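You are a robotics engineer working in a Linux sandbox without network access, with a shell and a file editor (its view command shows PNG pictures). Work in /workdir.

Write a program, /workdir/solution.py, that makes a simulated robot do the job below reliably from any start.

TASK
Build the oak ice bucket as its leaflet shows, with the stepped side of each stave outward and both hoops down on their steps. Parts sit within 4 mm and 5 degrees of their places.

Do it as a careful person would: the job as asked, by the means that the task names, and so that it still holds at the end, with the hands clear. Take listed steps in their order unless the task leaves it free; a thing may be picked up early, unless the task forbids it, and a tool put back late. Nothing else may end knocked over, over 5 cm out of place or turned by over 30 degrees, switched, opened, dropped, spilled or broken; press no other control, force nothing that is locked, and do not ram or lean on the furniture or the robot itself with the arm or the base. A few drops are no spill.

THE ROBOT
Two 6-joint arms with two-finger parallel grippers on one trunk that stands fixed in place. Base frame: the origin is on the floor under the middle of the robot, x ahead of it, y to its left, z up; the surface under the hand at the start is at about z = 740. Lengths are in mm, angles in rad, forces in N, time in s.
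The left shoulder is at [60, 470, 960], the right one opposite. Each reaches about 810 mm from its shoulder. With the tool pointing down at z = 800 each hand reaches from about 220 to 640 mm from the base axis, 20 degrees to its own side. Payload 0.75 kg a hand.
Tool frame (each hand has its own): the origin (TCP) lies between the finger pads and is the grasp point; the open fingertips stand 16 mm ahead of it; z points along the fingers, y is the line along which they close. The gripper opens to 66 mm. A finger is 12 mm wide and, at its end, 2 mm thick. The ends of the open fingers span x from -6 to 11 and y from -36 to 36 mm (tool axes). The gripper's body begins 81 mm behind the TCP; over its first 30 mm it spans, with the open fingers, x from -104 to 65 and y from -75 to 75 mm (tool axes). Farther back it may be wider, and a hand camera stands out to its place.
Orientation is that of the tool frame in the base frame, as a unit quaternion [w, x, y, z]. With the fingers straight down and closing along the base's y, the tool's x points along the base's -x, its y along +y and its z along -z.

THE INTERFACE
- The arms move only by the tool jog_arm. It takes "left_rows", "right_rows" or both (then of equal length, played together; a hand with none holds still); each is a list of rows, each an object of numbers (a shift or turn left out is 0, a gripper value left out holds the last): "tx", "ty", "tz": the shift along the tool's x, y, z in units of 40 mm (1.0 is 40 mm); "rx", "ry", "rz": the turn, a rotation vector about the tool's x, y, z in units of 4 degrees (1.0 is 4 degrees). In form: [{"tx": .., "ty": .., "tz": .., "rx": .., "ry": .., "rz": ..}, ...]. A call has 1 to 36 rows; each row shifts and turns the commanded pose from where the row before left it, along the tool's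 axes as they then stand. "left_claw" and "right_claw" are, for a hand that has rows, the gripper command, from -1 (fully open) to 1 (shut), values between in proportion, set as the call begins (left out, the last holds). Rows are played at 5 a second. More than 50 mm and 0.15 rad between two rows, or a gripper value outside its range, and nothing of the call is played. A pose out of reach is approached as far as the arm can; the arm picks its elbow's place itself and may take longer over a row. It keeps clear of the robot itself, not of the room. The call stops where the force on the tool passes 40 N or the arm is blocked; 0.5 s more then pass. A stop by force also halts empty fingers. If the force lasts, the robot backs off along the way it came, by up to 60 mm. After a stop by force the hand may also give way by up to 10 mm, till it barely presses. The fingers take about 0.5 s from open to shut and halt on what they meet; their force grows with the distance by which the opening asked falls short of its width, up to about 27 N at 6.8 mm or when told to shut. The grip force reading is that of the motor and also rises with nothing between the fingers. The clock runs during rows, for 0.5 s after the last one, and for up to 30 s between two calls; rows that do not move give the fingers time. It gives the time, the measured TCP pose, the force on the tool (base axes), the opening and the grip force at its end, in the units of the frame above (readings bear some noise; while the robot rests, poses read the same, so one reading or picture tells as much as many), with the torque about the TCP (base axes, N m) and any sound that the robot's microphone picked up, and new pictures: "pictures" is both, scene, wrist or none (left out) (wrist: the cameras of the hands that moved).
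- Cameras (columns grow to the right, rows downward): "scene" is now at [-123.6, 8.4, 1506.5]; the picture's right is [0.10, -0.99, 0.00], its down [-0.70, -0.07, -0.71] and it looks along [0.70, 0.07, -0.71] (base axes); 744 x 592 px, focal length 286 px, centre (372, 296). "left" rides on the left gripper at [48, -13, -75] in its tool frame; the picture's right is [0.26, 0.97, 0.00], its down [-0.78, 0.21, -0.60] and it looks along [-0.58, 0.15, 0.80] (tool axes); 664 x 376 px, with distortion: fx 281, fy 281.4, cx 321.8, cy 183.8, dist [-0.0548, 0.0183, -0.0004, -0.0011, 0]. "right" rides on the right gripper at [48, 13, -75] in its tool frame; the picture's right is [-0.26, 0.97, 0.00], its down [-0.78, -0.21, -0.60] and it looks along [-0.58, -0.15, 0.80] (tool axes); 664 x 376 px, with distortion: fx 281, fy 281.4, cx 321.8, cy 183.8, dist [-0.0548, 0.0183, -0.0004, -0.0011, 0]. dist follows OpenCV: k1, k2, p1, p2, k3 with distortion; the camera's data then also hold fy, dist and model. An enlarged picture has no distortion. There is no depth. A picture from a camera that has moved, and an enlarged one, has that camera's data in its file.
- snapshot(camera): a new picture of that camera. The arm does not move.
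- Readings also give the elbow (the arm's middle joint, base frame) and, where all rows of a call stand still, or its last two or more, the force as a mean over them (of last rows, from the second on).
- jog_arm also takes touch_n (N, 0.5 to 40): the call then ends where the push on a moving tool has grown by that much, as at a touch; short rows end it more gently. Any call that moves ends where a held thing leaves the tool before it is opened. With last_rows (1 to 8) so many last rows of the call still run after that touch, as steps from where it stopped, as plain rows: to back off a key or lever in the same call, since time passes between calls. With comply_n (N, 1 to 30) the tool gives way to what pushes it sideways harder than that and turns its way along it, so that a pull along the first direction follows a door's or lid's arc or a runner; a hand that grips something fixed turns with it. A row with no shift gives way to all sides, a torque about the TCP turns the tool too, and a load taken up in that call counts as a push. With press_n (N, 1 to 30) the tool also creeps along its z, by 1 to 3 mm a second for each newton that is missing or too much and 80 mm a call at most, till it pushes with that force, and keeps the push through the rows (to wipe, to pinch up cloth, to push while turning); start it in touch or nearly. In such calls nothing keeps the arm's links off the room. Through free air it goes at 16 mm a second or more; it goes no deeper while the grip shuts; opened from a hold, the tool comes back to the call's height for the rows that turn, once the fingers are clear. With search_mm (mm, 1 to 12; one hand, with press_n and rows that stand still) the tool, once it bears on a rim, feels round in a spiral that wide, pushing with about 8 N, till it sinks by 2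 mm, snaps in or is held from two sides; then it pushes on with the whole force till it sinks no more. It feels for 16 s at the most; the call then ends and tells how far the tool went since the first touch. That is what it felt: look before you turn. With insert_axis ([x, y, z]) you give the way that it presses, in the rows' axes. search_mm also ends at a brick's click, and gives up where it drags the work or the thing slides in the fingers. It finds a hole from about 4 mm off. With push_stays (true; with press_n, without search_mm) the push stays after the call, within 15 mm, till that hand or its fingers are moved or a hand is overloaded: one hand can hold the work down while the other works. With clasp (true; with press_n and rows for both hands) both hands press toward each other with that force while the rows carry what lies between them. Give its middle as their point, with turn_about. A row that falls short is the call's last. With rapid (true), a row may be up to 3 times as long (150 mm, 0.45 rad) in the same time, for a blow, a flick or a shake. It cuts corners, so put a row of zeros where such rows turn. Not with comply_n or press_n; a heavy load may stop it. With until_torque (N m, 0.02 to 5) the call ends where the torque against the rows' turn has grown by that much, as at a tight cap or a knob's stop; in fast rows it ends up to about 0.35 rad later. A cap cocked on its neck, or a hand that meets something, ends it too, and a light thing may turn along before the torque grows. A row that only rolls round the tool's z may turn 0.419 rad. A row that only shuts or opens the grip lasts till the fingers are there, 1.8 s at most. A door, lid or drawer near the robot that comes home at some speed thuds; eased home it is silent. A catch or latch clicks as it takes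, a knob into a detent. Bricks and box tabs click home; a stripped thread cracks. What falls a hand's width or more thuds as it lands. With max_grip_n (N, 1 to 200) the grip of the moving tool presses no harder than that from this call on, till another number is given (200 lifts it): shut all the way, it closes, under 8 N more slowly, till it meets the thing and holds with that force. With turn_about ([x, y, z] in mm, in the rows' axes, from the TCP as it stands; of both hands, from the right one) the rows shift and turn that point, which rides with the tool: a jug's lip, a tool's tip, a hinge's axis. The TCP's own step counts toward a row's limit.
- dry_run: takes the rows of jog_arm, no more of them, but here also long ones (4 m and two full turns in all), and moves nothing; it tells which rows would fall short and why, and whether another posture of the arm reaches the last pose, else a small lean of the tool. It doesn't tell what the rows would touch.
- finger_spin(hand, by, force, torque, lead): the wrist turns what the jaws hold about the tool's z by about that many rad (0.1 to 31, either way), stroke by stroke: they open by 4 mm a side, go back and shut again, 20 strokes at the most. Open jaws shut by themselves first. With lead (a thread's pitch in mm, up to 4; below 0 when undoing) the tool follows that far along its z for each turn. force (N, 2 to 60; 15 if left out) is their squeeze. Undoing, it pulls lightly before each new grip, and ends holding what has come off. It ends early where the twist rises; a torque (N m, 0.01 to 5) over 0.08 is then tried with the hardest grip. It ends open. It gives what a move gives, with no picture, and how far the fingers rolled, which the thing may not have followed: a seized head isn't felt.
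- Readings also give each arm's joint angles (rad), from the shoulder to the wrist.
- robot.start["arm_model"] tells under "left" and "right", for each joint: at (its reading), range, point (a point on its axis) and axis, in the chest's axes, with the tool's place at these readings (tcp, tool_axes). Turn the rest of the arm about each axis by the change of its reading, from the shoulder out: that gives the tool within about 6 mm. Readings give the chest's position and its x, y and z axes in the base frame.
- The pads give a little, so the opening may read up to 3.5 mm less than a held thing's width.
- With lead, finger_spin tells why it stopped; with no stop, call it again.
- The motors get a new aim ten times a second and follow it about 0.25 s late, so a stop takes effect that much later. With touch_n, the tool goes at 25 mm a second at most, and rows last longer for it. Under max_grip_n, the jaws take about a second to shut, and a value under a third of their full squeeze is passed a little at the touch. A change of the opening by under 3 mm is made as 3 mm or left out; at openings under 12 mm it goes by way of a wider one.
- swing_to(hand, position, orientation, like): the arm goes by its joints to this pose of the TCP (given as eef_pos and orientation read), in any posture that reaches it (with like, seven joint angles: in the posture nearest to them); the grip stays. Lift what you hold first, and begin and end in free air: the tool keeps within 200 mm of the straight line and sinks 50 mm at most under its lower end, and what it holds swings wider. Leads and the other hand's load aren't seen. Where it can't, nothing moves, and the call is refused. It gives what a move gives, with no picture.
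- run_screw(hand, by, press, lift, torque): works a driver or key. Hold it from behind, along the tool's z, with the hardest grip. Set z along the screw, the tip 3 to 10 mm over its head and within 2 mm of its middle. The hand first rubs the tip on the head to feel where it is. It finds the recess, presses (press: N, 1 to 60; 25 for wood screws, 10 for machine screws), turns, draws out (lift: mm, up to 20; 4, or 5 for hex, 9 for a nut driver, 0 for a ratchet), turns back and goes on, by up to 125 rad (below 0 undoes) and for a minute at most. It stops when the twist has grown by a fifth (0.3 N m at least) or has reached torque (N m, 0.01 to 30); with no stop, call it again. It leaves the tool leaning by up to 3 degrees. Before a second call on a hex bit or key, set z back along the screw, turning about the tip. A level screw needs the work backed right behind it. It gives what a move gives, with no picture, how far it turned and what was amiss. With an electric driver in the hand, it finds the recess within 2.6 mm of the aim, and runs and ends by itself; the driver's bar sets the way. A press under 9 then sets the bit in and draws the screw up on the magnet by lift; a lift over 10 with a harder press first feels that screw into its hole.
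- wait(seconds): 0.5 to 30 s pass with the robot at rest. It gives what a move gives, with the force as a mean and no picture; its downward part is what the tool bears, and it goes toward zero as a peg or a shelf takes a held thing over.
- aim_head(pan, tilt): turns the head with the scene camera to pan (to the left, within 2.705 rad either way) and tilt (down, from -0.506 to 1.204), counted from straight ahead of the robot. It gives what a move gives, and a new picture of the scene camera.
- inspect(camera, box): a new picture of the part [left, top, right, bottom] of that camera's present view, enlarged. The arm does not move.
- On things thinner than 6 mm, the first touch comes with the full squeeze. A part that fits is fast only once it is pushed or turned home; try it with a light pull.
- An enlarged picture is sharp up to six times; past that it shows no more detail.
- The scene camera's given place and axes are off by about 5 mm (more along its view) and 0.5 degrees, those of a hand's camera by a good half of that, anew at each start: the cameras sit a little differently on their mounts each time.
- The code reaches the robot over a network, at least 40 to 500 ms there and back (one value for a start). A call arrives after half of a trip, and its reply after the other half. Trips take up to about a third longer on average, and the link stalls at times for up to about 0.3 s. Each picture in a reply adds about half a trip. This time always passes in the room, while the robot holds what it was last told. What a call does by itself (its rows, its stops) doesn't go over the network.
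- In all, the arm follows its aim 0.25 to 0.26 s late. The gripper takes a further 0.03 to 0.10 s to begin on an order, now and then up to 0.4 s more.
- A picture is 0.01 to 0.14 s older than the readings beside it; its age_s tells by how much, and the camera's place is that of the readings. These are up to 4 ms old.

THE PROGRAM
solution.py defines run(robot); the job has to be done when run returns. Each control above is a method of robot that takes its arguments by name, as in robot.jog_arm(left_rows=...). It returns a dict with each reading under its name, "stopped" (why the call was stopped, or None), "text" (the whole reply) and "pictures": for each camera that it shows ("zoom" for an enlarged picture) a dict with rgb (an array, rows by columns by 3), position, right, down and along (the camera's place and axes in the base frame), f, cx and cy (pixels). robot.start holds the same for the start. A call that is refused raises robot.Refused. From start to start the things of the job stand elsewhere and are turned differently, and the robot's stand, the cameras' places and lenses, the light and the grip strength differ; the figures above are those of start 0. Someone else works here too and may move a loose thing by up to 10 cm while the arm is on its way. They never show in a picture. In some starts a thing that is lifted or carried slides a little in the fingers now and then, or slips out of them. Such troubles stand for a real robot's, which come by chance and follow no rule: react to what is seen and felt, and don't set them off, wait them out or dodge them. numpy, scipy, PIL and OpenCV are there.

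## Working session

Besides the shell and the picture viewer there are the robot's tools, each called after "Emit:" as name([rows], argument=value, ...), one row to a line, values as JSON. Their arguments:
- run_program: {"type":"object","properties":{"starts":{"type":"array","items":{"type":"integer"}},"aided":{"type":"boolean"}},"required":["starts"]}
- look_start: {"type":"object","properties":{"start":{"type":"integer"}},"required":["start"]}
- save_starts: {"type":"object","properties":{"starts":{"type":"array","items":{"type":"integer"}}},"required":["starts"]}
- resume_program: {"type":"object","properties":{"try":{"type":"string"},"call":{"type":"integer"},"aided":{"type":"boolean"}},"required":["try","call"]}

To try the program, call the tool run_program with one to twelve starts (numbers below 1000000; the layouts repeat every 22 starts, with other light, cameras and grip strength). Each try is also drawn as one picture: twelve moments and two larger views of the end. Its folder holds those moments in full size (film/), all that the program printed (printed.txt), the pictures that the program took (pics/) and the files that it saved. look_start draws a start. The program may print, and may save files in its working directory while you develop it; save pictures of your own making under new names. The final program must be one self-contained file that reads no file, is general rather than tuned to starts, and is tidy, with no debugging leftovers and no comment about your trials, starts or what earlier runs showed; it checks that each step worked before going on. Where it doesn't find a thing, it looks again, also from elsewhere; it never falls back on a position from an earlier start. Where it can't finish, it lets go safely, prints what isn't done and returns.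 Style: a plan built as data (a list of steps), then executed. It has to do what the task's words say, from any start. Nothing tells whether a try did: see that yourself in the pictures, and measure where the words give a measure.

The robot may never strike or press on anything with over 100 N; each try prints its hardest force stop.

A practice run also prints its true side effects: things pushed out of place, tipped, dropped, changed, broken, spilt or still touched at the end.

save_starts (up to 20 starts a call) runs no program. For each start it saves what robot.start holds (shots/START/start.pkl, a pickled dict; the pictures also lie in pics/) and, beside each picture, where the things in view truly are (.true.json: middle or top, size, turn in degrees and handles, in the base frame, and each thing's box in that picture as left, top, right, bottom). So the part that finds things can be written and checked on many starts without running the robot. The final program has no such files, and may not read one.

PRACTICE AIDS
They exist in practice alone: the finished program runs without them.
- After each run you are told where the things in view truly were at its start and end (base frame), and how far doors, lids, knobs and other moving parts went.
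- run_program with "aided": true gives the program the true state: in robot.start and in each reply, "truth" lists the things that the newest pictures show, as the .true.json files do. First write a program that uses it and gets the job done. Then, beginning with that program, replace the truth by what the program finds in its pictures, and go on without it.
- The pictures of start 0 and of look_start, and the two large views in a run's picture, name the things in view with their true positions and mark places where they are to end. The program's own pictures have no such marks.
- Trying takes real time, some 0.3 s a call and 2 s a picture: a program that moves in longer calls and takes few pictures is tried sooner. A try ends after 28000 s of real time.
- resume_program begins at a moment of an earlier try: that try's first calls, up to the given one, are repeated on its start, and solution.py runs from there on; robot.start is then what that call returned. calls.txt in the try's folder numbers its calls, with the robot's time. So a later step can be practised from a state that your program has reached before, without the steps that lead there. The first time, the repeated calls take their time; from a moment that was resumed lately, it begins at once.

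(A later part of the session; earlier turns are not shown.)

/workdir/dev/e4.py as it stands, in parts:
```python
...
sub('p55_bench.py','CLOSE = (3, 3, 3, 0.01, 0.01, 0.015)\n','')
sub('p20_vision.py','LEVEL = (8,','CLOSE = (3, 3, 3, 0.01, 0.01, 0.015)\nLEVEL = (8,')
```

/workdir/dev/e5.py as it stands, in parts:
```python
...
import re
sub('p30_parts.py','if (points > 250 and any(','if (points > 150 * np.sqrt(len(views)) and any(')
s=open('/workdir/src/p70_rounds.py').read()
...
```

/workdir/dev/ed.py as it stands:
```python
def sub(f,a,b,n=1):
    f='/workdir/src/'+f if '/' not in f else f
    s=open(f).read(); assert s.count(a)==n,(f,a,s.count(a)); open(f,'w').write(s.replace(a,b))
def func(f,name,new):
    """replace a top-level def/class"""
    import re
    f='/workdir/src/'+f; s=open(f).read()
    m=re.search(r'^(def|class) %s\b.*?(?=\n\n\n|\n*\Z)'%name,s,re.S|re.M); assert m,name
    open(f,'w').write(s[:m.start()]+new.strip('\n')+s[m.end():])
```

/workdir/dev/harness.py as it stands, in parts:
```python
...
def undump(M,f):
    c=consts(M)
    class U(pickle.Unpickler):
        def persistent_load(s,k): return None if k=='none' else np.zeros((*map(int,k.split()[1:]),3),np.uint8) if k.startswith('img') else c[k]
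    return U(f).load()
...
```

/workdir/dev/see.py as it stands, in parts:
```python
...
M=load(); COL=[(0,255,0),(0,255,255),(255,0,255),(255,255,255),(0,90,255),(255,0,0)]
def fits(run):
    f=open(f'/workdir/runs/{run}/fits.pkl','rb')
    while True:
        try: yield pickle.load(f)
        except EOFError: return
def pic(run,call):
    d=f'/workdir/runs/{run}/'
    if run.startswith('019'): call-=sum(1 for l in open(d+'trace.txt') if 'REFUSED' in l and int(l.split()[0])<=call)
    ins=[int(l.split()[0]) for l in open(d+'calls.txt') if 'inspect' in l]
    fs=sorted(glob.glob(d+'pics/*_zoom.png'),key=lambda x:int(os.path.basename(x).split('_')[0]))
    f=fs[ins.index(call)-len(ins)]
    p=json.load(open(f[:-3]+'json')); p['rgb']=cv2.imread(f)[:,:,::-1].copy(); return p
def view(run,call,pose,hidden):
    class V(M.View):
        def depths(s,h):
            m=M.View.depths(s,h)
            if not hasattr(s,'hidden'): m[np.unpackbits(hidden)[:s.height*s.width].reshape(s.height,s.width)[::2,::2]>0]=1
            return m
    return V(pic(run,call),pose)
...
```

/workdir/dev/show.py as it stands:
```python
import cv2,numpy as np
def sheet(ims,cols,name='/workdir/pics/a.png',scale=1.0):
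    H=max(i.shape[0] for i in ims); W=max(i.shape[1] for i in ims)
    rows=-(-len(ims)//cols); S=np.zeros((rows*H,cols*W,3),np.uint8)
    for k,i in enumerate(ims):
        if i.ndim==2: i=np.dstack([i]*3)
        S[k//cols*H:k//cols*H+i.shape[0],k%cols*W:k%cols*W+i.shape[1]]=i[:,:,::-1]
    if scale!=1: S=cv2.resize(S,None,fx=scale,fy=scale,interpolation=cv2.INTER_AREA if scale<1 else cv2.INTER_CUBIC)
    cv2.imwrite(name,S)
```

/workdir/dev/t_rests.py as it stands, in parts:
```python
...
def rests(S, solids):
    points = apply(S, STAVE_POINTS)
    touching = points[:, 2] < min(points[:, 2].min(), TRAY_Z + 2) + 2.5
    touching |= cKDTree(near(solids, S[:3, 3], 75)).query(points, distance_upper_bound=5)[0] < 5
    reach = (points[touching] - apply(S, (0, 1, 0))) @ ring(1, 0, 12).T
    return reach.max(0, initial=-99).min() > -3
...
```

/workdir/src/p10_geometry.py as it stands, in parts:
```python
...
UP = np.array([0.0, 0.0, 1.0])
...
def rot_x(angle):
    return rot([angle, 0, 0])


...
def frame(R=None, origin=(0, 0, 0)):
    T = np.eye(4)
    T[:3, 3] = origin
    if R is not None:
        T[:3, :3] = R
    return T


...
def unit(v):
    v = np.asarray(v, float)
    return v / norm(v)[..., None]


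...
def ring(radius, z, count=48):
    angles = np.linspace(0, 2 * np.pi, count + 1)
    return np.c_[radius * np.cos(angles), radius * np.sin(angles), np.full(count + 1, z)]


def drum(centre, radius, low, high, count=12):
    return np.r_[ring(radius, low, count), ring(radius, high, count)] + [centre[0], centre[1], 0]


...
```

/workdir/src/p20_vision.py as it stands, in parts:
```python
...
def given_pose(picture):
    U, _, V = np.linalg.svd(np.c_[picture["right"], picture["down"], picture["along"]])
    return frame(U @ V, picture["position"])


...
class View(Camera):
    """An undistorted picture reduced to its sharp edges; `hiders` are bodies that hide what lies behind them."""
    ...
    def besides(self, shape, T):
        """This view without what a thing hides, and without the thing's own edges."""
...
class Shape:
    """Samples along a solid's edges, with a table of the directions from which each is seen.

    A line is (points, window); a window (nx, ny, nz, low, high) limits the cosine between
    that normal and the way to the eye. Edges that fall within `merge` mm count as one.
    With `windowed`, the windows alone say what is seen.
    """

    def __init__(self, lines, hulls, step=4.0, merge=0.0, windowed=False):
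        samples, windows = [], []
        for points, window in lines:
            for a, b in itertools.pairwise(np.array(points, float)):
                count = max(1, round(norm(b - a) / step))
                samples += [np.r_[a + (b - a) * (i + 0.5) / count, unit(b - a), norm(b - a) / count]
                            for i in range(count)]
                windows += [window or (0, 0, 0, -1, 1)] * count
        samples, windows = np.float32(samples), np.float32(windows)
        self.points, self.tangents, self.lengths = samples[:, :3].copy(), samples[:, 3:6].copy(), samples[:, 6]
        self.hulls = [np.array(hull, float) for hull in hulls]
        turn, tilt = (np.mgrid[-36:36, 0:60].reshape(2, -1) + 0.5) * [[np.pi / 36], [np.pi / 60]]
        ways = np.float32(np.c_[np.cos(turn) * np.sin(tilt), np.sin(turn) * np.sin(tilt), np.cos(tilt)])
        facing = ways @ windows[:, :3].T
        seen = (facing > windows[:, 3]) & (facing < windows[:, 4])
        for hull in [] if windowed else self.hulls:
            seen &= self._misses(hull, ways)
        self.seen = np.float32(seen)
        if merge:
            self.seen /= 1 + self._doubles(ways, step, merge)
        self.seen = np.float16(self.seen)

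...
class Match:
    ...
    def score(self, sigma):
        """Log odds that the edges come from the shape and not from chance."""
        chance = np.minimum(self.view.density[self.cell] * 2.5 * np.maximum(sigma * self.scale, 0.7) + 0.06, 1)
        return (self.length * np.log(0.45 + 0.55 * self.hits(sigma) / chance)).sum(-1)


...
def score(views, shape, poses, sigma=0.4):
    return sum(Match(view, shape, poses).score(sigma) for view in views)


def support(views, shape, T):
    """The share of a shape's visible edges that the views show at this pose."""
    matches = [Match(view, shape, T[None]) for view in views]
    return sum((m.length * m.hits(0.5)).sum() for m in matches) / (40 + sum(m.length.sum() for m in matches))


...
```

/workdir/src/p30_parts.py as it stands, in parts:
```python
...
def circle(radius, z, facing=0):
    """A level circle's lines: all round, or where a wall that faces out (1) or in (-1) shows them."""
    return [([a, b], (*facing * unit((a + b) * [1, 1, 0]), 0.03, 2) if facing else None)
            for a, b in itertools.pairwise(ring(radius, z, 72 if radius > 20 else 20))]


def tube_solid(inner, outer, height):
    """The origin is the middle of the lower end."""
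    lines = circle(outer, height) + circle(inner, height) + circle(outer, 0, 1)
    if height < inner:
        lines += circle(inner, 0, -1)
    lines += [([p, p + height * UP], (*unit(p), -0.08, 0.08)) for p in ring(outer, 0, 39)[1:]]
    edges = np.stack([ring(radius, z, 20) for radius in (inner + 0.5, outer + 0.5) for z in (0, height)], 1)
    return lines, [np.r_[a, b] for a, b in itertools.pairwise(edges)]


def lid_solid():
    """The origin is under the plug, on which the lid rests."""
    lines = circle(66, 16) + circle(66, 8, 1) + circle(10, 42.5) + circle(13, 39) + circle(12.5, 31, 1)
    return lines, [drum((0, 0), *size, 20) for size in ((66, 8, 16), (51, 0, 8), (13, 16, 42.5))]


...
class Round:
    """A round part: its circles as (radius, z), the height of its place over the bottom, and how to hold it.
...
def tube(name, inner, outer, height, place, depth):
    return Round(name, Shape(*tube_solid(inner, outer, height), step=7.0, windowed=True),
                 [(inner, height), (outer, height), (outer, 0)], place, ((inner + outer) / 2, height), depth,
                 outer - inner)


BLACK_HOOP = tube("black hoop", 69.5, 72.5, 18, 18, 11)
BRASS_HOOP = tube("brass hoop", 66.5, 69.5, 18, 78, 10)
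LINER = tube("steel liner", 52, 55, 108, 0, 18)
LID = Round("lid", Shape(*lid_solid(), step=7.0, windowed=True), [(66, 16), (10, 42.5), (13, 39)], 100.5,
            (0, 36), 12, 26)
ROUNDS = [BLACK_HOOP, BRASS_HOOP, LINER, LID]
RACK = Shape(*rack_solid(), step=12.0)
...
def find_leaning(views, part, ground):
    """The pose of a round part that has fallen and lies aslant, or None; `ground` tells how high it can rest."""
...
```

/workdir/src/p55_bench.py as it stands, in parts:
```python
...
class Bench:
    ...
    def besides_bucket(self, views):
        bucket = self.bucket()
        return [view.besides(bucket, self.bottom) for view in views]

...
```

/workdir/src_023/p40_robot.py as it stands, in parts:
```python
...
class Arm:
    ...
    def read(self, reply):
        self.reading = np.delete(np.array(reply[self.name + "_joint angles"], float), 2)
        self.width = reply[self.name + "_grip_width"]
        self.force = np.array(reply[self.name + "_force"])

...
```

View /workdir/pics/a.png

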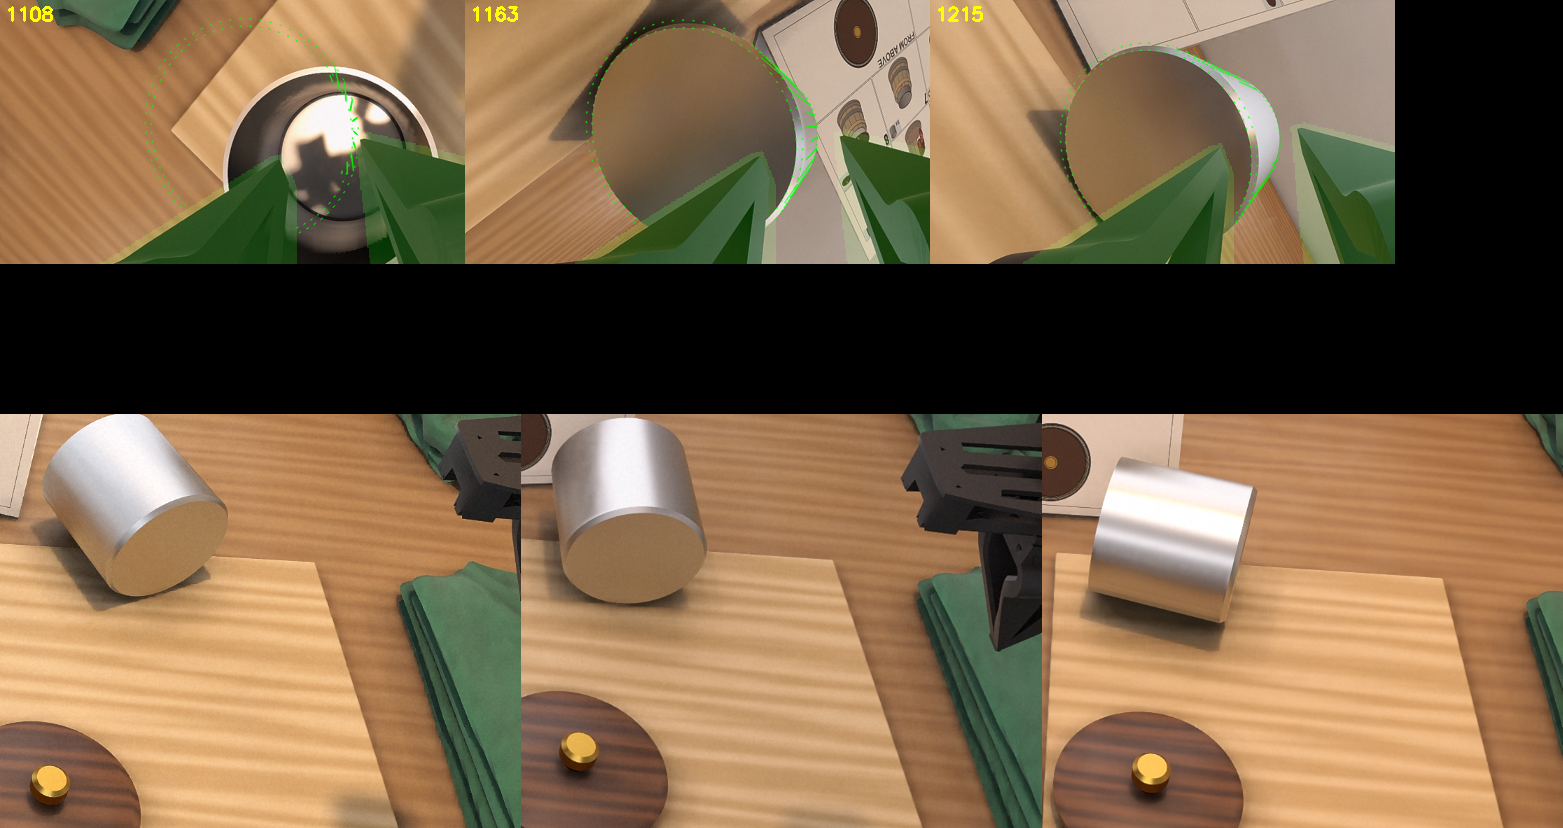

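```bash
cd /workdir; for r in runs/02[1-4]_*; do awk -v r=$(basename $r) '/^ *[0-9]+ +[0-9]+ (>|<|ckpt|=====|  held|    shut)/{ if($3==">"){last=$4; lt=$2}; if($3=="shut"){st=$2} } /left the tool/{print r,$1,"t",$2,"since shut",$2-st,last,$5,$6,$7,$8; f=1;next} /PRINT/{ if(f||/slid in|slipped out/) {sub(/.*PRINT/,""); print "      ",r,substr($0,1,70)}; f=0}' $r/trace.txt; done | paste -sd' ' | sed 's/ \(02[0-9]_start[0-9]* [0-9]\)/\n\1/g; s/  */ /g' | cut -c1-260
```

```text
 021_start19 black hoop: the black hoop has slid in the fingers 
022_start1 1122 t 1962 since shut 8 put_round stopped in row 8 022_start1 lid: what the right hand held has slipped out 
022_start14 521 t 995 since shut 5 take_stave stopped in row 7 022_start14 stave 8: what the left hand held has slipped out 
022_start14 1130 t 2071 since shut 3 take_round stopped in row 9 022_start14 lid: what the right hand held has slipped out 022_start18 black hoop: the black hoop has slid in the fingers 022_start18 black hoop: the black hoop has slid in the fingers 
023_start24 809 t 1490 since shut 1 take_stave stopped in row 4 023_start24 stave 11: what the left hand held has slipped out 
023_start24 829 t 1530 since shut 2 take_stave stopped in row 4 023_start24 stave 11: what the left hand held has slipped out 023_start24 stave 11: the stave has slid in the fingers 
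023_start28 309 t 624 since shut 5 take_stave stopped in row 5 023_start28 stave 4: what the left hand held has slipped out 
023_start28 332 t 670 since shut 12 hand_over stopped in row 20 023_start28 stave 4: what the left hand held has slipped out 
023_start28 723 t 1322 since shut 2 take_stave stopped in row 5 023_start28 stave 9: what the left hand held has slipped out 
023_start28 1173 t 2079 since shut 3 take_round stopped in row 9 023_start28 black hoop: what the right hand held has slipped out 023_start29 stave 10: the stave has slid in the fingers 
023_start32 276 t 456 since shut 24 hand_over stopped in row 3 023_start32 stave 4: the stave has slid in the fingers 
024_start34 903 t 1424 since shut 30 put_round stopped in row 14 024_start34 black hoop: what the left hand held has slipped out 
024_start36 297 t 538 since shut 4 take_stave stopped in row 7 024_start36 stave 4: what the left hand held has slipped out 
024_start36 741 t 1351 since shut 36 recover stopped in row 7 024_start36 stave 10: what the left hand held has slipped out 
024_start36 1407 t 2587 since shut 2 take_round stopped in row 5 024_start36 lid: what the right hand held has slipped out 
024_start40 911 t 1843 since shut 3 take_round stopped in row 9 024_start40 black hoop: what the right hand held has slipped out 
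024_start47 726 t 1230 since shut 2 take_stave stopped in row 4 024_start47 stave 10: what the left hand held has slipped out 
```

```bash
cd /workdir/dev; cat > t_cup.py <<'E'
from see import *
def cup(ch,cr):
    c=M.circle
    lines=c(55,108)+c(52,108)+c(55,ch)+c(55-cr,0)+[([p+ch*M.UP,p+108*M.UP],(*M.unit(p),-.08,.08)) for p in M.ring(55,0,39)[1:]]
    return M.Shape(lines,[np.concatenate([M.ring(r,z,24) for r,z in((55,108),(55,ch),(55-cr,0))])],step=7.)
def flip(T): return T@M.frame(M.rot_x(np.pi),(0,0,108))
data=[]
for run,calls,heads in (('024_start37',(1163,1215),{1163:1146}),('024_start39',(1144,1197),{1144:1104}),('024_start46',(1196,),{1196:1156})):
    rig,bench,_=undump(M,open(sorted(glob.glob(f'/workdir/runs/{run}/ck/11*.pkl'))[0],'rb'))
    for f in fits(run):
        if f['who']=='take_round' and f['views'][0][0] in calls:
            c=f['views'][0][0]; data.append((run,c,view(run,*f['views'][0]),f['T']))
            if c in heads: p=pic(run,heads[c]); data.append((run,heads[c],M.View(p,M.given_pose(p)@rig.head_error),f['T']))
if __name__=='__main__':
  for ch,cr in ((2,2),(3,3),(4,4),(5,5),(4,3),(3,4)):
    t=time.time(); sh=cup(ch,cr); t=time.time()-t
    print(ch,cr,'%.1fs'%t,[tuple(int(M.fit([v],sh,P,[3,3,3,.04,.04,.04],40,3)[1]) for P in (T,flip(T))) for run,c,v,T in data])
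E
python t_cup.py
```

```text
2 2 0.3s [(376, 443), (773, 801), (490, 510), (325, 351), (660, 843), (306, 291), (381, 192), (459, 645)]
3 3 0.3s [(364, 561), (772, 941), (490, 705), (319, 479), (649, 1011), (302, 466), (380, 205), (525, 696)]
4 4 0.4s [(375, 386), (706, 937), (483, 552), (334, 397), (589, 859), (299, 302), (374, 195), (556, 661)]
5 5 0.3s [(374, 291), (578, 704), (475, 436), (339, 258), (493, 671), (294, 219), (370, 195), (516, 581)]
4 3 0.4s [(375, 578), (673, 1032), (483, 674), (334, 461), (669, 1031), (299, 463), (374, 188), (563, 660)]
3 4 0.4s [(364, 299), (740, 963), (490, 431), (319, 292), (639, 928), (302, 228), (380, 215), (521, 697)]
```

```bash
cd /workdir/dev; grep -n 'windowed' ../src/*.py; cat > e6.py <<'E'
from ed import *
sub('p20_vision.py','''    With `windowed`, the windows alone say what is seen.
''','''    The hulls hide edges too, unless other bodies are given for `hiding`.
''')
sub('p20_vision.py','merge=0.0, windowed=False)','merge=0.0, hiding=None)')
sub('p20_vision.py','for hull in [] if windowed else self.hulls:','for hull in self.hulls if hiding is None else hiding:')
func('p30_parts.py','tube_solid','''
def wall_solid(inner, outer, low, high):
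    """A round wall's upright outlines, and its pieces."""
    lines = [([p + low * UP, p + high * UP], (*unit(p), -0.08, 0.08)) for p in ring(outer, 0, 39)[1:]]
    edges = np.stack([ring(radius, z, 20) for radius in (inner + 0.5, outer + 0.5) for z in (0, high)], 1)
    return lines, [np.r_[a, b] for a, b in itertools.pairwise(edges)]


def hoop_shape(inner, outer):
    """The origin is the middle of the lower end."""
    lines, hulls = wall_solid(inner, outer, 0, 18)
    rims = circle(outer, 18) + circle(inner, 18) + circle(outer, 0, 1) + circle(inner, 0, -1)
    return Shape(rims + lines, hulls, step=7.0, hiding=[])


def liner_shape():
    """The origin is the middle of the base, whose edge is bevelled."""
    lines, hulls = wall_solid(52, 55, 3, 108)
    rims = [(55, 108), (52, 108), (55, 3), (52, 0)]
    return Shape([line for rim in rims for line in circle(*rim)] + lines, hulls + [drum((0, 0), 52, 0, 3, 20)],
                 step=7.0, hiding=[np.concatenate([ring(*rim, 24) for rim in rims])])
''')
func('p30_parts.py','lid_solid','''
def lid_shape():
    """The origin is under the plug, on which the lid rests."""
    lines = circle(66, 16) + circle(66, 8, 1) + circle(10, 42.5) + circle(13, 39) + circle(12.5, 31, 1)
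    hulls = [drum((0, 0), *size, 20) for size in ((66, 8, 16), (51, 0, 8), (13, 16, 42.5))]
    return Shape(lines, hulls, step=7.0, hiding=[])
''')
func('p30_parts.py','tube','''
def hoop(name, inner, outer, place, depth):
    return Round(name, hoop_shape(inner, outer), [(inner, 18), (outer, 18), (outer, 0)], place,
                 ((inner + outer) / 2, 18), depth, outer - inner)
''')
sub('p30_parts.py','''BLACK_HOOP = tube("black hoop", 69.5, 72.5, 18, 18, 11)
BRASS_HOOP = tube("brass hoop", 66.5, 69.5, 18, 78, 10)
LINER = tube("steel liner", 52, 55, 108, 0, 18)
LID = Round("lid", Shape(*lid_solid(), step=7.0, windowed=True), [(66, 16), (10, 42.5), (13, 39)], 100.5,
            (0, 36), 12, 26)
''','''BLACK_HOOP = hoop("black hoop", 69.5, 72.5, 18, 11)
BRASS_HOOP = hoop("brass hoop", 66.5, 69.5, 78, 10)
LINER = Round("steel liner", liner_shape(), [(52, 108), (55, 108), (55, 3)], 0, (53.5, 108), 18, 3)
LID = Round("lid", lid_shape(), [(66, 16), (10, 42.5), (13, 39)], 100.5, (0, 36), 12, 26)
''')
E
python e6.py; cat > t_lean5.py <<'E'
from t_lean import *
for run in ('024_start37','024_start39','024_start46'):
    tr=open(f'/workdir/runs/{run}/trace.txt').read().split('\n'); i=[n for n,l in enumerate(tr) if 'FAULT' in l and 'liner' in l][0]; cf=int(tr[i].split()[0])
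    ins=[int(l.split()[0]) for l in open(f'/workdir/runs/{run}/calls.txt') if 'inspect' in l]; c0=[c for c in ins if c>cf and all(c+k in ins for k in range(4))][0]
    f=[f for f in fits(run) if f['who']=='part_on_bucket' and f['views'][0][0]>cf][0]
    ck=max(int(x[:-4]) for x in os.listdir(f'/workdir/runs/{run}/ck') if int(x[:-4])<c0); rig,bench,_=undump(M,open(f'/workdir/runs/{run}/ck/{ck}.pkl','rb')); part=M.LINER
    groups=[[view(run,*x) for x in f['views']]]+[[M.View(p,M.given_pose(p)@rig.head_error)] for p in (pic(run,c0+k) for k in range(4))]
    for vs in groups:
        vs=[v.besides(M.LID.shape,bench.rounds['lid']).besides(M.RACK,bench.rack) for v in bench.besides_bucket(vs)]
        T=M.find_leaning(vs,part,bench.ground); print(run,len(vs),None if T is None else (T[:3,3],T[:3,2],[(round(float(M.support([v],part.shape,T)),2),int(M.score([v],part.shape,T[None])[0])) for v in vs]))
E
python t_lean5.py
```

```text
../src/p20_vision.py:177:    With `windowed`, the windows alone say what is seen.
../src/p20_vision.py:180:    def __init__(self, lines, hulls, step=4.0, merge=0.0, windowed=False):
../src/p20_vision.py:195:        for hull in [] if windowed else self.hulls:
../src/p30_parts.py:112:    return Round(name, Shape(*tube_solid(inner, outer, height), step=7.0, windowed=True),
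../src/p30_parts.py:120:LID = Round("lid", Shape(*lid_solid(), step=7.0, windowed=True), [(66, 16), (10, 42.5), (13, 39)], 100.5,
024_start37 3 None
024_start37 1 (array([ 561.6, -235.1,  805.1]), array([ 0.9,  0.4, -0. ]), [(0.74, 930)])
024_start37 1 (array([ 660.2, -188. ,  803.8]), array([-0.9, -0.4,  0. ]), [(0.64, 998)])
024_start37 1 (array([ 564. , -235.8,  802.5]), array([ 0.9,  0.4, -0. ]), [(0.66, 382)])
024_start37 1 (array([ 561.9, -235.1,  804.9]), array([ 0.9,  0.4, -0. ]), [(0.77, 1090)])
024_start39 3 None
024_start39 1 (array([ 552.9, -230.9,  804.6]), array([ 1.,  0., -0.]), [(0.75, 1006)])
024_start39 1 (array([ 553.8, -231.1,  803.5]), array([ 1.,  0., -0.]), [(0.74, 1059)])
024_start39 1 (array([ 553.2, -231. ,  804.2]), array([ 1.,  0., -0.]), [(0.75, 980)])
024_start39 1 (array([ 554.1, -231.3,  803.3]), array([ 1.,  0., -0.]), [(0.77, 1123)])
024_start46 3 (array([449., 342., 762.]), array([-0. ,  0.4,  0.9]), [(0.74, 582), (0.0, -176), (0.0, 0)])
024_start46 1 (array([ 573.9, -147.5,  798.8]), array([0.2, 1. , 0. ]), [(0.68, 486)])
024_start46 1 None
024_start46 1 (array([599.8, -41.8, 799.1]), array([-0.3, -1. ,  0. ]), [(0.65, 606)])
024_start46 1 (array([586.6, -41.1, 812.2]), array([-0.2, -1. , -0. ]), [(0.53, 452)])
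```

```bash
cd /workdir; ls; wc -l src/*.py; ls dev; ls runs | tail -5
```

```text
dev
pics
runs
shots
solution.py
src
src_019
src_023
start0
   236 src/p10_geometry.py
   349 src/p20_vision.py
   245 src/p30_parts.py
   180 src/p35_staves.py
   313 src/p40_robot.py
    72 src/p45_calibration.py
   284 src/p50_grips.py
   242 src/p55_bench.py
   418 src/p60_staves.py
   113 src/p65_bottom.py
   197 src/p70_rounds.py
    85 src/p90_plan.py
  2734 total
__pycache__
arms.py
build.py
cal.pkl
cal.py
cal2.py
cal3.py
cal4.pkl
cal4.py
cp_a.pkl
dbg.py
det.py
e1.py
e2.py
e3.py
e4.py
e5.py
e6.py
ed.py
edge0.py
evaldet.py
exp.py
faults.py
geom.py
geom2.py
harness.py
kin.py
plotramp.py
q.py
see.py
show.py
stiff.py
t2.py
t3.py
t_22.py
t_bottom.py
t_count.py
t_cross.py
t_cup.py
t_dark.py
t_end.py
t_g.py
t_lay.py
t_lean.py
t_lean2.py
t_lean3.py
t_lean4.py
t_lean5.py
t_load.py
t_p2.py
t_pick.py
t_put.py
t_r2.py
t_r3.py
t_rack.py
t_rake.py
t_rests.py
t_round.py
t_signs.py
t_slid.py
t_slid2.py
vis.py
x1.py
024_start41
024_start44
024_start45
024_start46
024_start47
```

```bash
cd /workdir; cat src/p70_rounds.py; cat src/p90_plan.py
```

```text
from p65_bottom import *
# --------------------------------------------- the hoops, the liner, the lid

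TILTS = (0, 0.2, -0.2, 0.4, -0.4, 0.6, -0.6, 0.75, -0.75)


def release_height(part, G):
    """How low over the bottom a part can be brought before the fingers meet the staves."""
    return max(part.place, STAVE_TOP + 1.5 - hand(1, round(part.width) + 8).height(G))


def best_turn(arm, bench, part, G):
    """The least effort to bring a part, held by the grip G, onto the bucket; and the bucket's frame turned to suit."""
    heights = STAVE_TOP + 30, release_height(part, G) - 4
    return min(((effort(arm, [bench.bottom @ turn @ shift(z=z) @ G for z in heights]), bench.bottom @ turn)
                for turn in YAWS), key=lambda entry: entry[0])


def round_grip(rig, bench, part):
    """The best grip on a round part that also serves for putting it in its place."""
    P, options = bench.rounds[part.name], []
    cloud = near(bench.cloud(part), P[:3, 3], 330)
    opening = round(part.width) + 26
    for arm, tilt, flip in itertools.product(rig.arms.values(), TILTS, (0, np.pi)):
        G = fingertips_at((0, *part.grip), tilt, flip, part.depth - 3 * abs(tilt))
        placing = best_turn(arm, bench, part, G)[0] + 3 * tilt ** 2
        for T in P @ np.array(YAWS) @ G if placing < np.inf else []:
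            cost = placing + effort(arm, [T, T @ shift(z=-STAND_OFF), shift(z=60) @ T])
            cost += sum(2.0 for F in bench.failed_grips if alike(T, F, 25, 0.5))
            if cost < np.inf and hand(arm.side, opening).height(T) > TABLE_Z + 3:
                options.append(Grip(cost, arm, T, opening, part.width))
    own = np.float32(apply(P, part.points))
    for grip in sorted(options, key=lambda grip: grip.cost):
        body = hand(grip.arm.side, opening)
        if min(body.gap(grip.back(back), cloud) for back in (0, 30, 60)) > 5 and body.gap(grip.pose, own) > 2:
            return grip
    raise Trouble(f"there is no room to grip the {part.name}")


def watch_bucket(rig, bench, arm):
    """Takes a hand to where it sees the bucket from its side, well clear of the other arm."""
    middle, other = bench.bottom[:3, 3] + 80 * UP, rig.other(arm).points()
    cloud = np.float32(np.r_[bench.cloud(), other, other - 60 * UP, other + 40 * UP])
    rig.travel(arm, vantage(arm, middle, (-0.1, arm.side, 0.9), 330, cloud), bench.cloud(), TABLE_Z + 40)


def views_of_bucket(rig, bench):
    """Views of the bucket from the head and from both its sides."""
    for arm in sorted(rig.arms.values(), key=lambda arm: norm((arm.pose - bench.bottom)[:2, 3])):
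        with contextlib.suppress(NoWay):
            watch_bucket(rig, bench, arm)
    return aligned_views(rig, bench, rig.right, drum(bench.bottom[:3, 3], 78, 800, 925), ("scene", "left"))[0]


def find_round(rig, bench, part):
    """Looks for a round part from the head: where it was, then all over the table; at last also lying aslant."""
    last = bench.rounds.pop(part.name, bench.homes.get(part, shift(480, -280, TRAY_Z)))
    waiting, views = [other for other in ROUNDS if other not in bench.mounted], []
    for spot, radius in ((last[:3, 3], 190), ((480, -250), 330), (bench.bottom[:3, 3], 260), ((480, 100), 380)):
        views += bench.besides_bucket([rig.look("scene", drum(spot, radius, TABLE_Z, TABLE_Z + 60))])
        found = find_rounds(views[-1], waiting)
        bench.rounds.update({name: T for name, T in found.items() if not bench.at_bucket(T)})
        if part.name in bench.rounds:
            return
    groups = [bench.besides_bucket(views_of_bucket(rig, bench))] + [[view] for view in views]
    clear_hands(rig, bench)
    for views in groups:
        for other in waiting:
            if other.name in bench.rounds:
                views = [view.besides(other.shape, bench.rounds[other.name]) for view in views]
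        if (T := find_leaning(views, part, bench.ground)) is not None:
            bench.rounds[part.name] = T
            return
    raise Trouble(f"the {part.name} is not to be seen")


def take_round(rig, bench, part):
    """Goes to a round part, makes sure of it from close by, grips it and lifts it."""
    P = bench.rounds[part.name]
    bench.homes.setdefault(part, P)
    bench.vacated.append(apply(P, part.points))
    grip = round_grip(rig, bench, part)
    arm = grip.arm
    rig.travel(arm, arm.solve(grip.back(STAND_OFF), arm.easiest(grip.pose)), bench.cloud(), opening=grip.opening)
    views = bench.besides_bucket([rig.look(arm.name, apply(P, part.points * [1.15, 1.15, 1]))])
    seen, _ = fit(views, part.shape, P, [4, 4, 3, 0.03, 0.03, 0], 30, freedom=(8, 8, 4, 0.05, 0.05, 1e-4))
    if support(views, part.shape, seen) < 0.4:
        raise Trouble(f"the {part.name} is not where it was seen")
    T = seen @ inv(P) @ grip.pose
    if not reach(rig, arm, T):
        bench.failed_grips.append(T)
        raise Trouble(f"the fingers did not get to the {part.name}")
    rig.grip(arm, 0)
    arm.load, arm.held = part.shape, inv(arm.pose) @ seen
    del bench.rounds[part.name]
    sunk = bench.bottom[2, 3] + STAVE_TOP - apply(seen, part.points)[:, 2].min()
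    rig.back_off(arm, max(60, (sunk + 20) * bench.at_bucket(seen)) * UP)
    try:
        measure_load(rig, arm)
    finally:
        if arm.load and (arm.pose @ arm.held)[2, 3] < seen[2, 3] + 15:
            bench.failed_grips.append(T)
            let_go(rig, arm, grip.opening, 30 * UP)
    if not arm.load:
        raise Trouble(f"the {part.name} did not come up with the hand")


def put_round(rig, bench, arm, part):
    """Brings a part over the bucket, lowers it as far as the fingers allow and lets go."""
    other = rig.other(arm)
    cost, base = best_turn(arm, bench, part, inv(arm.held))
    if cost == np.inf:
        put_down(rig, bench, arm)
        raise Trouble(f"the {part.name} hangs so that its place is out of reach")
    aim = base @ shift(z=STAVE_TOP + 6)
    rest(rig, bench, other)
    rig.travel(arm, arm.easiest(shift(z=24) @ aim @ inv(arm.held)), bench.cloud(), TABLE_Z + 30)
    with contextlib.suppress(NoWay):
        watch_bucket(rig, bench, other)
    depth = max(3, STAVE_TOP - release_height(part, inv(arm.held)))
    sunk = insert(rig, bench, arm, Entry(part.name, aim, np.zeros(3), 6, depth, (0.7, 0.7), ("scene", other.name)))
    if part is not LID and sunk > depth + 1:  # fingers that open among the staves can catch one
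        arm.goal = arm.joints
        rig.approach(arm, shift(z=sunk - depth) @ arm.pose, UP, (0, 0))
    let_go(rig, arm, part.width + 10, 60 * UP)


def count_staves(rig, bench):
    """Looks that every stave still stands; till a hoop is on, a missing one can be stood again."""
    if len(bench.filled) == SLOTS:
        views = views_of_bucket(rig, bench)
        clear_hands(rig, bench)

        def points(bucket):
            return score([view.behind(bucket.placed(bench.bottom)) for view in views], bucket, bench.bottom[None], 1)[0]

        whole = points(bench.bucket())
        bench.filled -= {slot for slot in range(SLOTS) if points(bench.bucket(but=slot)) > whole + 20}
    while len(bench.filled) < SLOTS:
        if bench.mounted:
            raise Trouble("a stave has come out")
        add_stave(rig, bench, SLOTS)


def part_on_bucket(rig, bench, part):
    """The pose of a round part on the bucket, or None if it is not there."""
    views = bench.besides_bucket(views_of_bucket(rig, bench))
    leans = (-0.12, -0.06, 0, 0.06, 0.12) if part is not LINER else (0,)
    poses = [bench.bottom @ frame(rot([a, b, 0]), (0, 0, z)) for a in leans for b in leans
             for z in np.arange(part.place, STAVE_TOP + 8, 3)]
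    P = search(views, part.shape, np.array(poses), (3, 3, 6, 0.08, 0.08, 1e-4))
    return P if support(views, part.shape, P) > 0.35 else None


def press_down(rig, bench, part, P):
    """Runs a fingertip down onto a ring where it stands highest, presses, and draws it outward there."""
    inner, height = part.circles[0]
    high = heading(bench.bottom[:2, 3] - P[:2, 3] - inner * P[:2, 2])
    opening, options = 30, []
    for arm, turn, tilt, flip in itertools.product(rig.arms.values(), (0, 0.25, -0.25, 0.5, -0.5), TILTS, (0, np.pi)):
        R = rot_z(high + turn - np.pi / 2)
        spot = apply(P, P[:3, :3].T @ R[:, 1] * (inner + 0.5) + height * UP)
        T = frame(R, spot) @ fingertips_at((0, -opening / 2, 0), tilt, flip, -6 * abs(np.sin(tilt)))
        over = max(25, bench.bottom[2, 3] + STAVE_TOP + 25 - spot[2])
        cost = effort(arm, [shift(z=-10) @ T, shift(z=over) @ T]) + 3 * tilt ** 2 + 4 * abs(turn)
        options.append((cost, arm, T, R[:, 1], over))
    cost, arm, T, out, over = min(options, key=lambda option: option[0])
    if cost == np.inf:
        raise Trouble(f"the {part.name} is out of reach")
    rig.travel(arm, arm.solve(shift(z=over) @ T, arm.easiest(T)), bench.cloud(), opening=opening)
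    _, tool = aligned_views(rig, bench, arm, drum(bench.bottom[:3, 3], 75, 800, 880), ())
    T = shift(*(arm.pose - tool)[:3, 3]) @ T
    rig.approach(arm, shift(*2 * out + 5 * UP) @ T, UP, (over - 15, 4, 0))
    for outward, down in ((-0.5, -3), (-0.5, 10), (8, 10)):
        rig.straight(arm, shift(*outward * out - down * UP) @ T, 2, settle=1)
    rig.back_off(arm, (over + 15) * UP)


def mount(rig, bench, part):
    """Fetches a round part, puts it on the bucket and sees it down to its place."""
    for _ in range(14):
        P = None if carrier(rig) or part.name in bench.rounds else part_on_bucket(rig, bench, part)
        if P is None:
            if not carrier(rig):
                clear_hands(rig, bench)
                find_round(rig, bench, part)
                take_round(rig, bench, part)
            put_round(rig, bench, carrier(rig), part)
        elif P[2, 3] - bench.bottom[2, 3] - part.place + 60 * norm(P[:2, 2]) < 2.5:
            bench.mounted.append(part)
            return
        elif part is LID:
            bench.rounds[part.name] = P
            take_round(rig, bench, part)
        else:
            press_down(rig, bench, part, P)
    raise Trouble(f"the {part.name} does not go down to its place")
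from p70_rounds import *
# ----------------------------------------------------------------- the plan

@dataclass
class Step:
    name: str
    action: object
    arguments: tuple = ()
    tries: int = 5


def plan():
    return [Step("learning where the hands are", learn_arms, tries=3),
            Step("finding the parts", find_parts, tries=3),
            Step("bringing the bottom within reach", draw_bottom),
            *(Step(f"stave {number}", add_stave, (number,), tries=20) for number in range(1, SLOTS + 1)),
            Step("counting the staves", count_staves, tries=20),
            Step("black hoop", mount, (BLACK_HOOP,), tries=10),
            Step("brass hoop", mount, (BRASS_HOOP,), tries=10),
            Step("counting the staves under the hoops", count_staves, tries=3),
            Step("steel liner", mount, (LINER,), tries=10),
            Step("lid", mount, (LID,), tries=10),
            Step("taking the hands clear", clear_hands)]


def back_out(rig, bench):
    """Takes both hands out into free air with what they hold."""
    for arm in rig.arms.values():
        rig.resync(arm)
    if bench.rack is None:
        return
    for arm in sorted(rig.arms.values(), key=lambda arm: arm.load is not None):
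        body = Body(arm.hulls())
        if body.gap(arm.pose, np.r_[bench.cloud(), rig.other(arm).points()]) < 15 or arm.pose[2, 3] < TABLE_Z + 50:
            rise = np.clip(CLEAR_Z + 10 - body.height(arm.pose), 50, 130)
            rig.back_off(arm, rise * UP if arm.load else -50 * arm.pose[:3, 2])
    clear_hands(rig, bench)


def recover(rig, bench, setbacks):
    """Gets ready for another try; what has been held through several setbacks is put down, to be taken anew."""
    back_out(rig, bench)
    if bench.rack is not None:
        find_bucket(rig, bench)
    arm = carrier(rig)
    if arm and setbacks % 3 == 0:
        put_down(rig, bench, arm)
    elif arm:
        if arm.load is STAVE:
            show_stave(rig, bench, arm)
        measure_load(rig, arm)


def perform(rig, bench, step):
    """Tries a step till it has worked; tells whether it did."""
    setbacks = 0
    for attempt in range(step.tries):
        try:
            if attempt:
                setbacks = setbacks + 1 if carrier(rig) else 0
                recover(rig, bench, setbacks)
            step.action(rig, bench, *step.arguments)
            return True
        except (Trouble, rig.robot.Refused) as trouble:
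            print(f"{step.name}: {trouble}")
    return False


def give_up(rig, bench):
    """Puts down what is held and takes the hands clear."""
    for action in (lambda: back_out(rig, bench),
                   lambda: carrier(rig) and put_down(rig, bench, carrier(rig)),
                   lambda: back_out(rig, bench)):
        with contextlib.suppress(Trouble, rig.robot.Refused):
            action()


def run(robot):
    rig, bench, steps = Rig(robot), Bench(), plan()
    for number, step in enumerate(steps):
        if not perform(rig, bench, step):
            give_up(rig, bench)
            print("Not done:", ", ".join(step.name for step in steps[number:]))
            return
    print("The ice bucket is built.")
```

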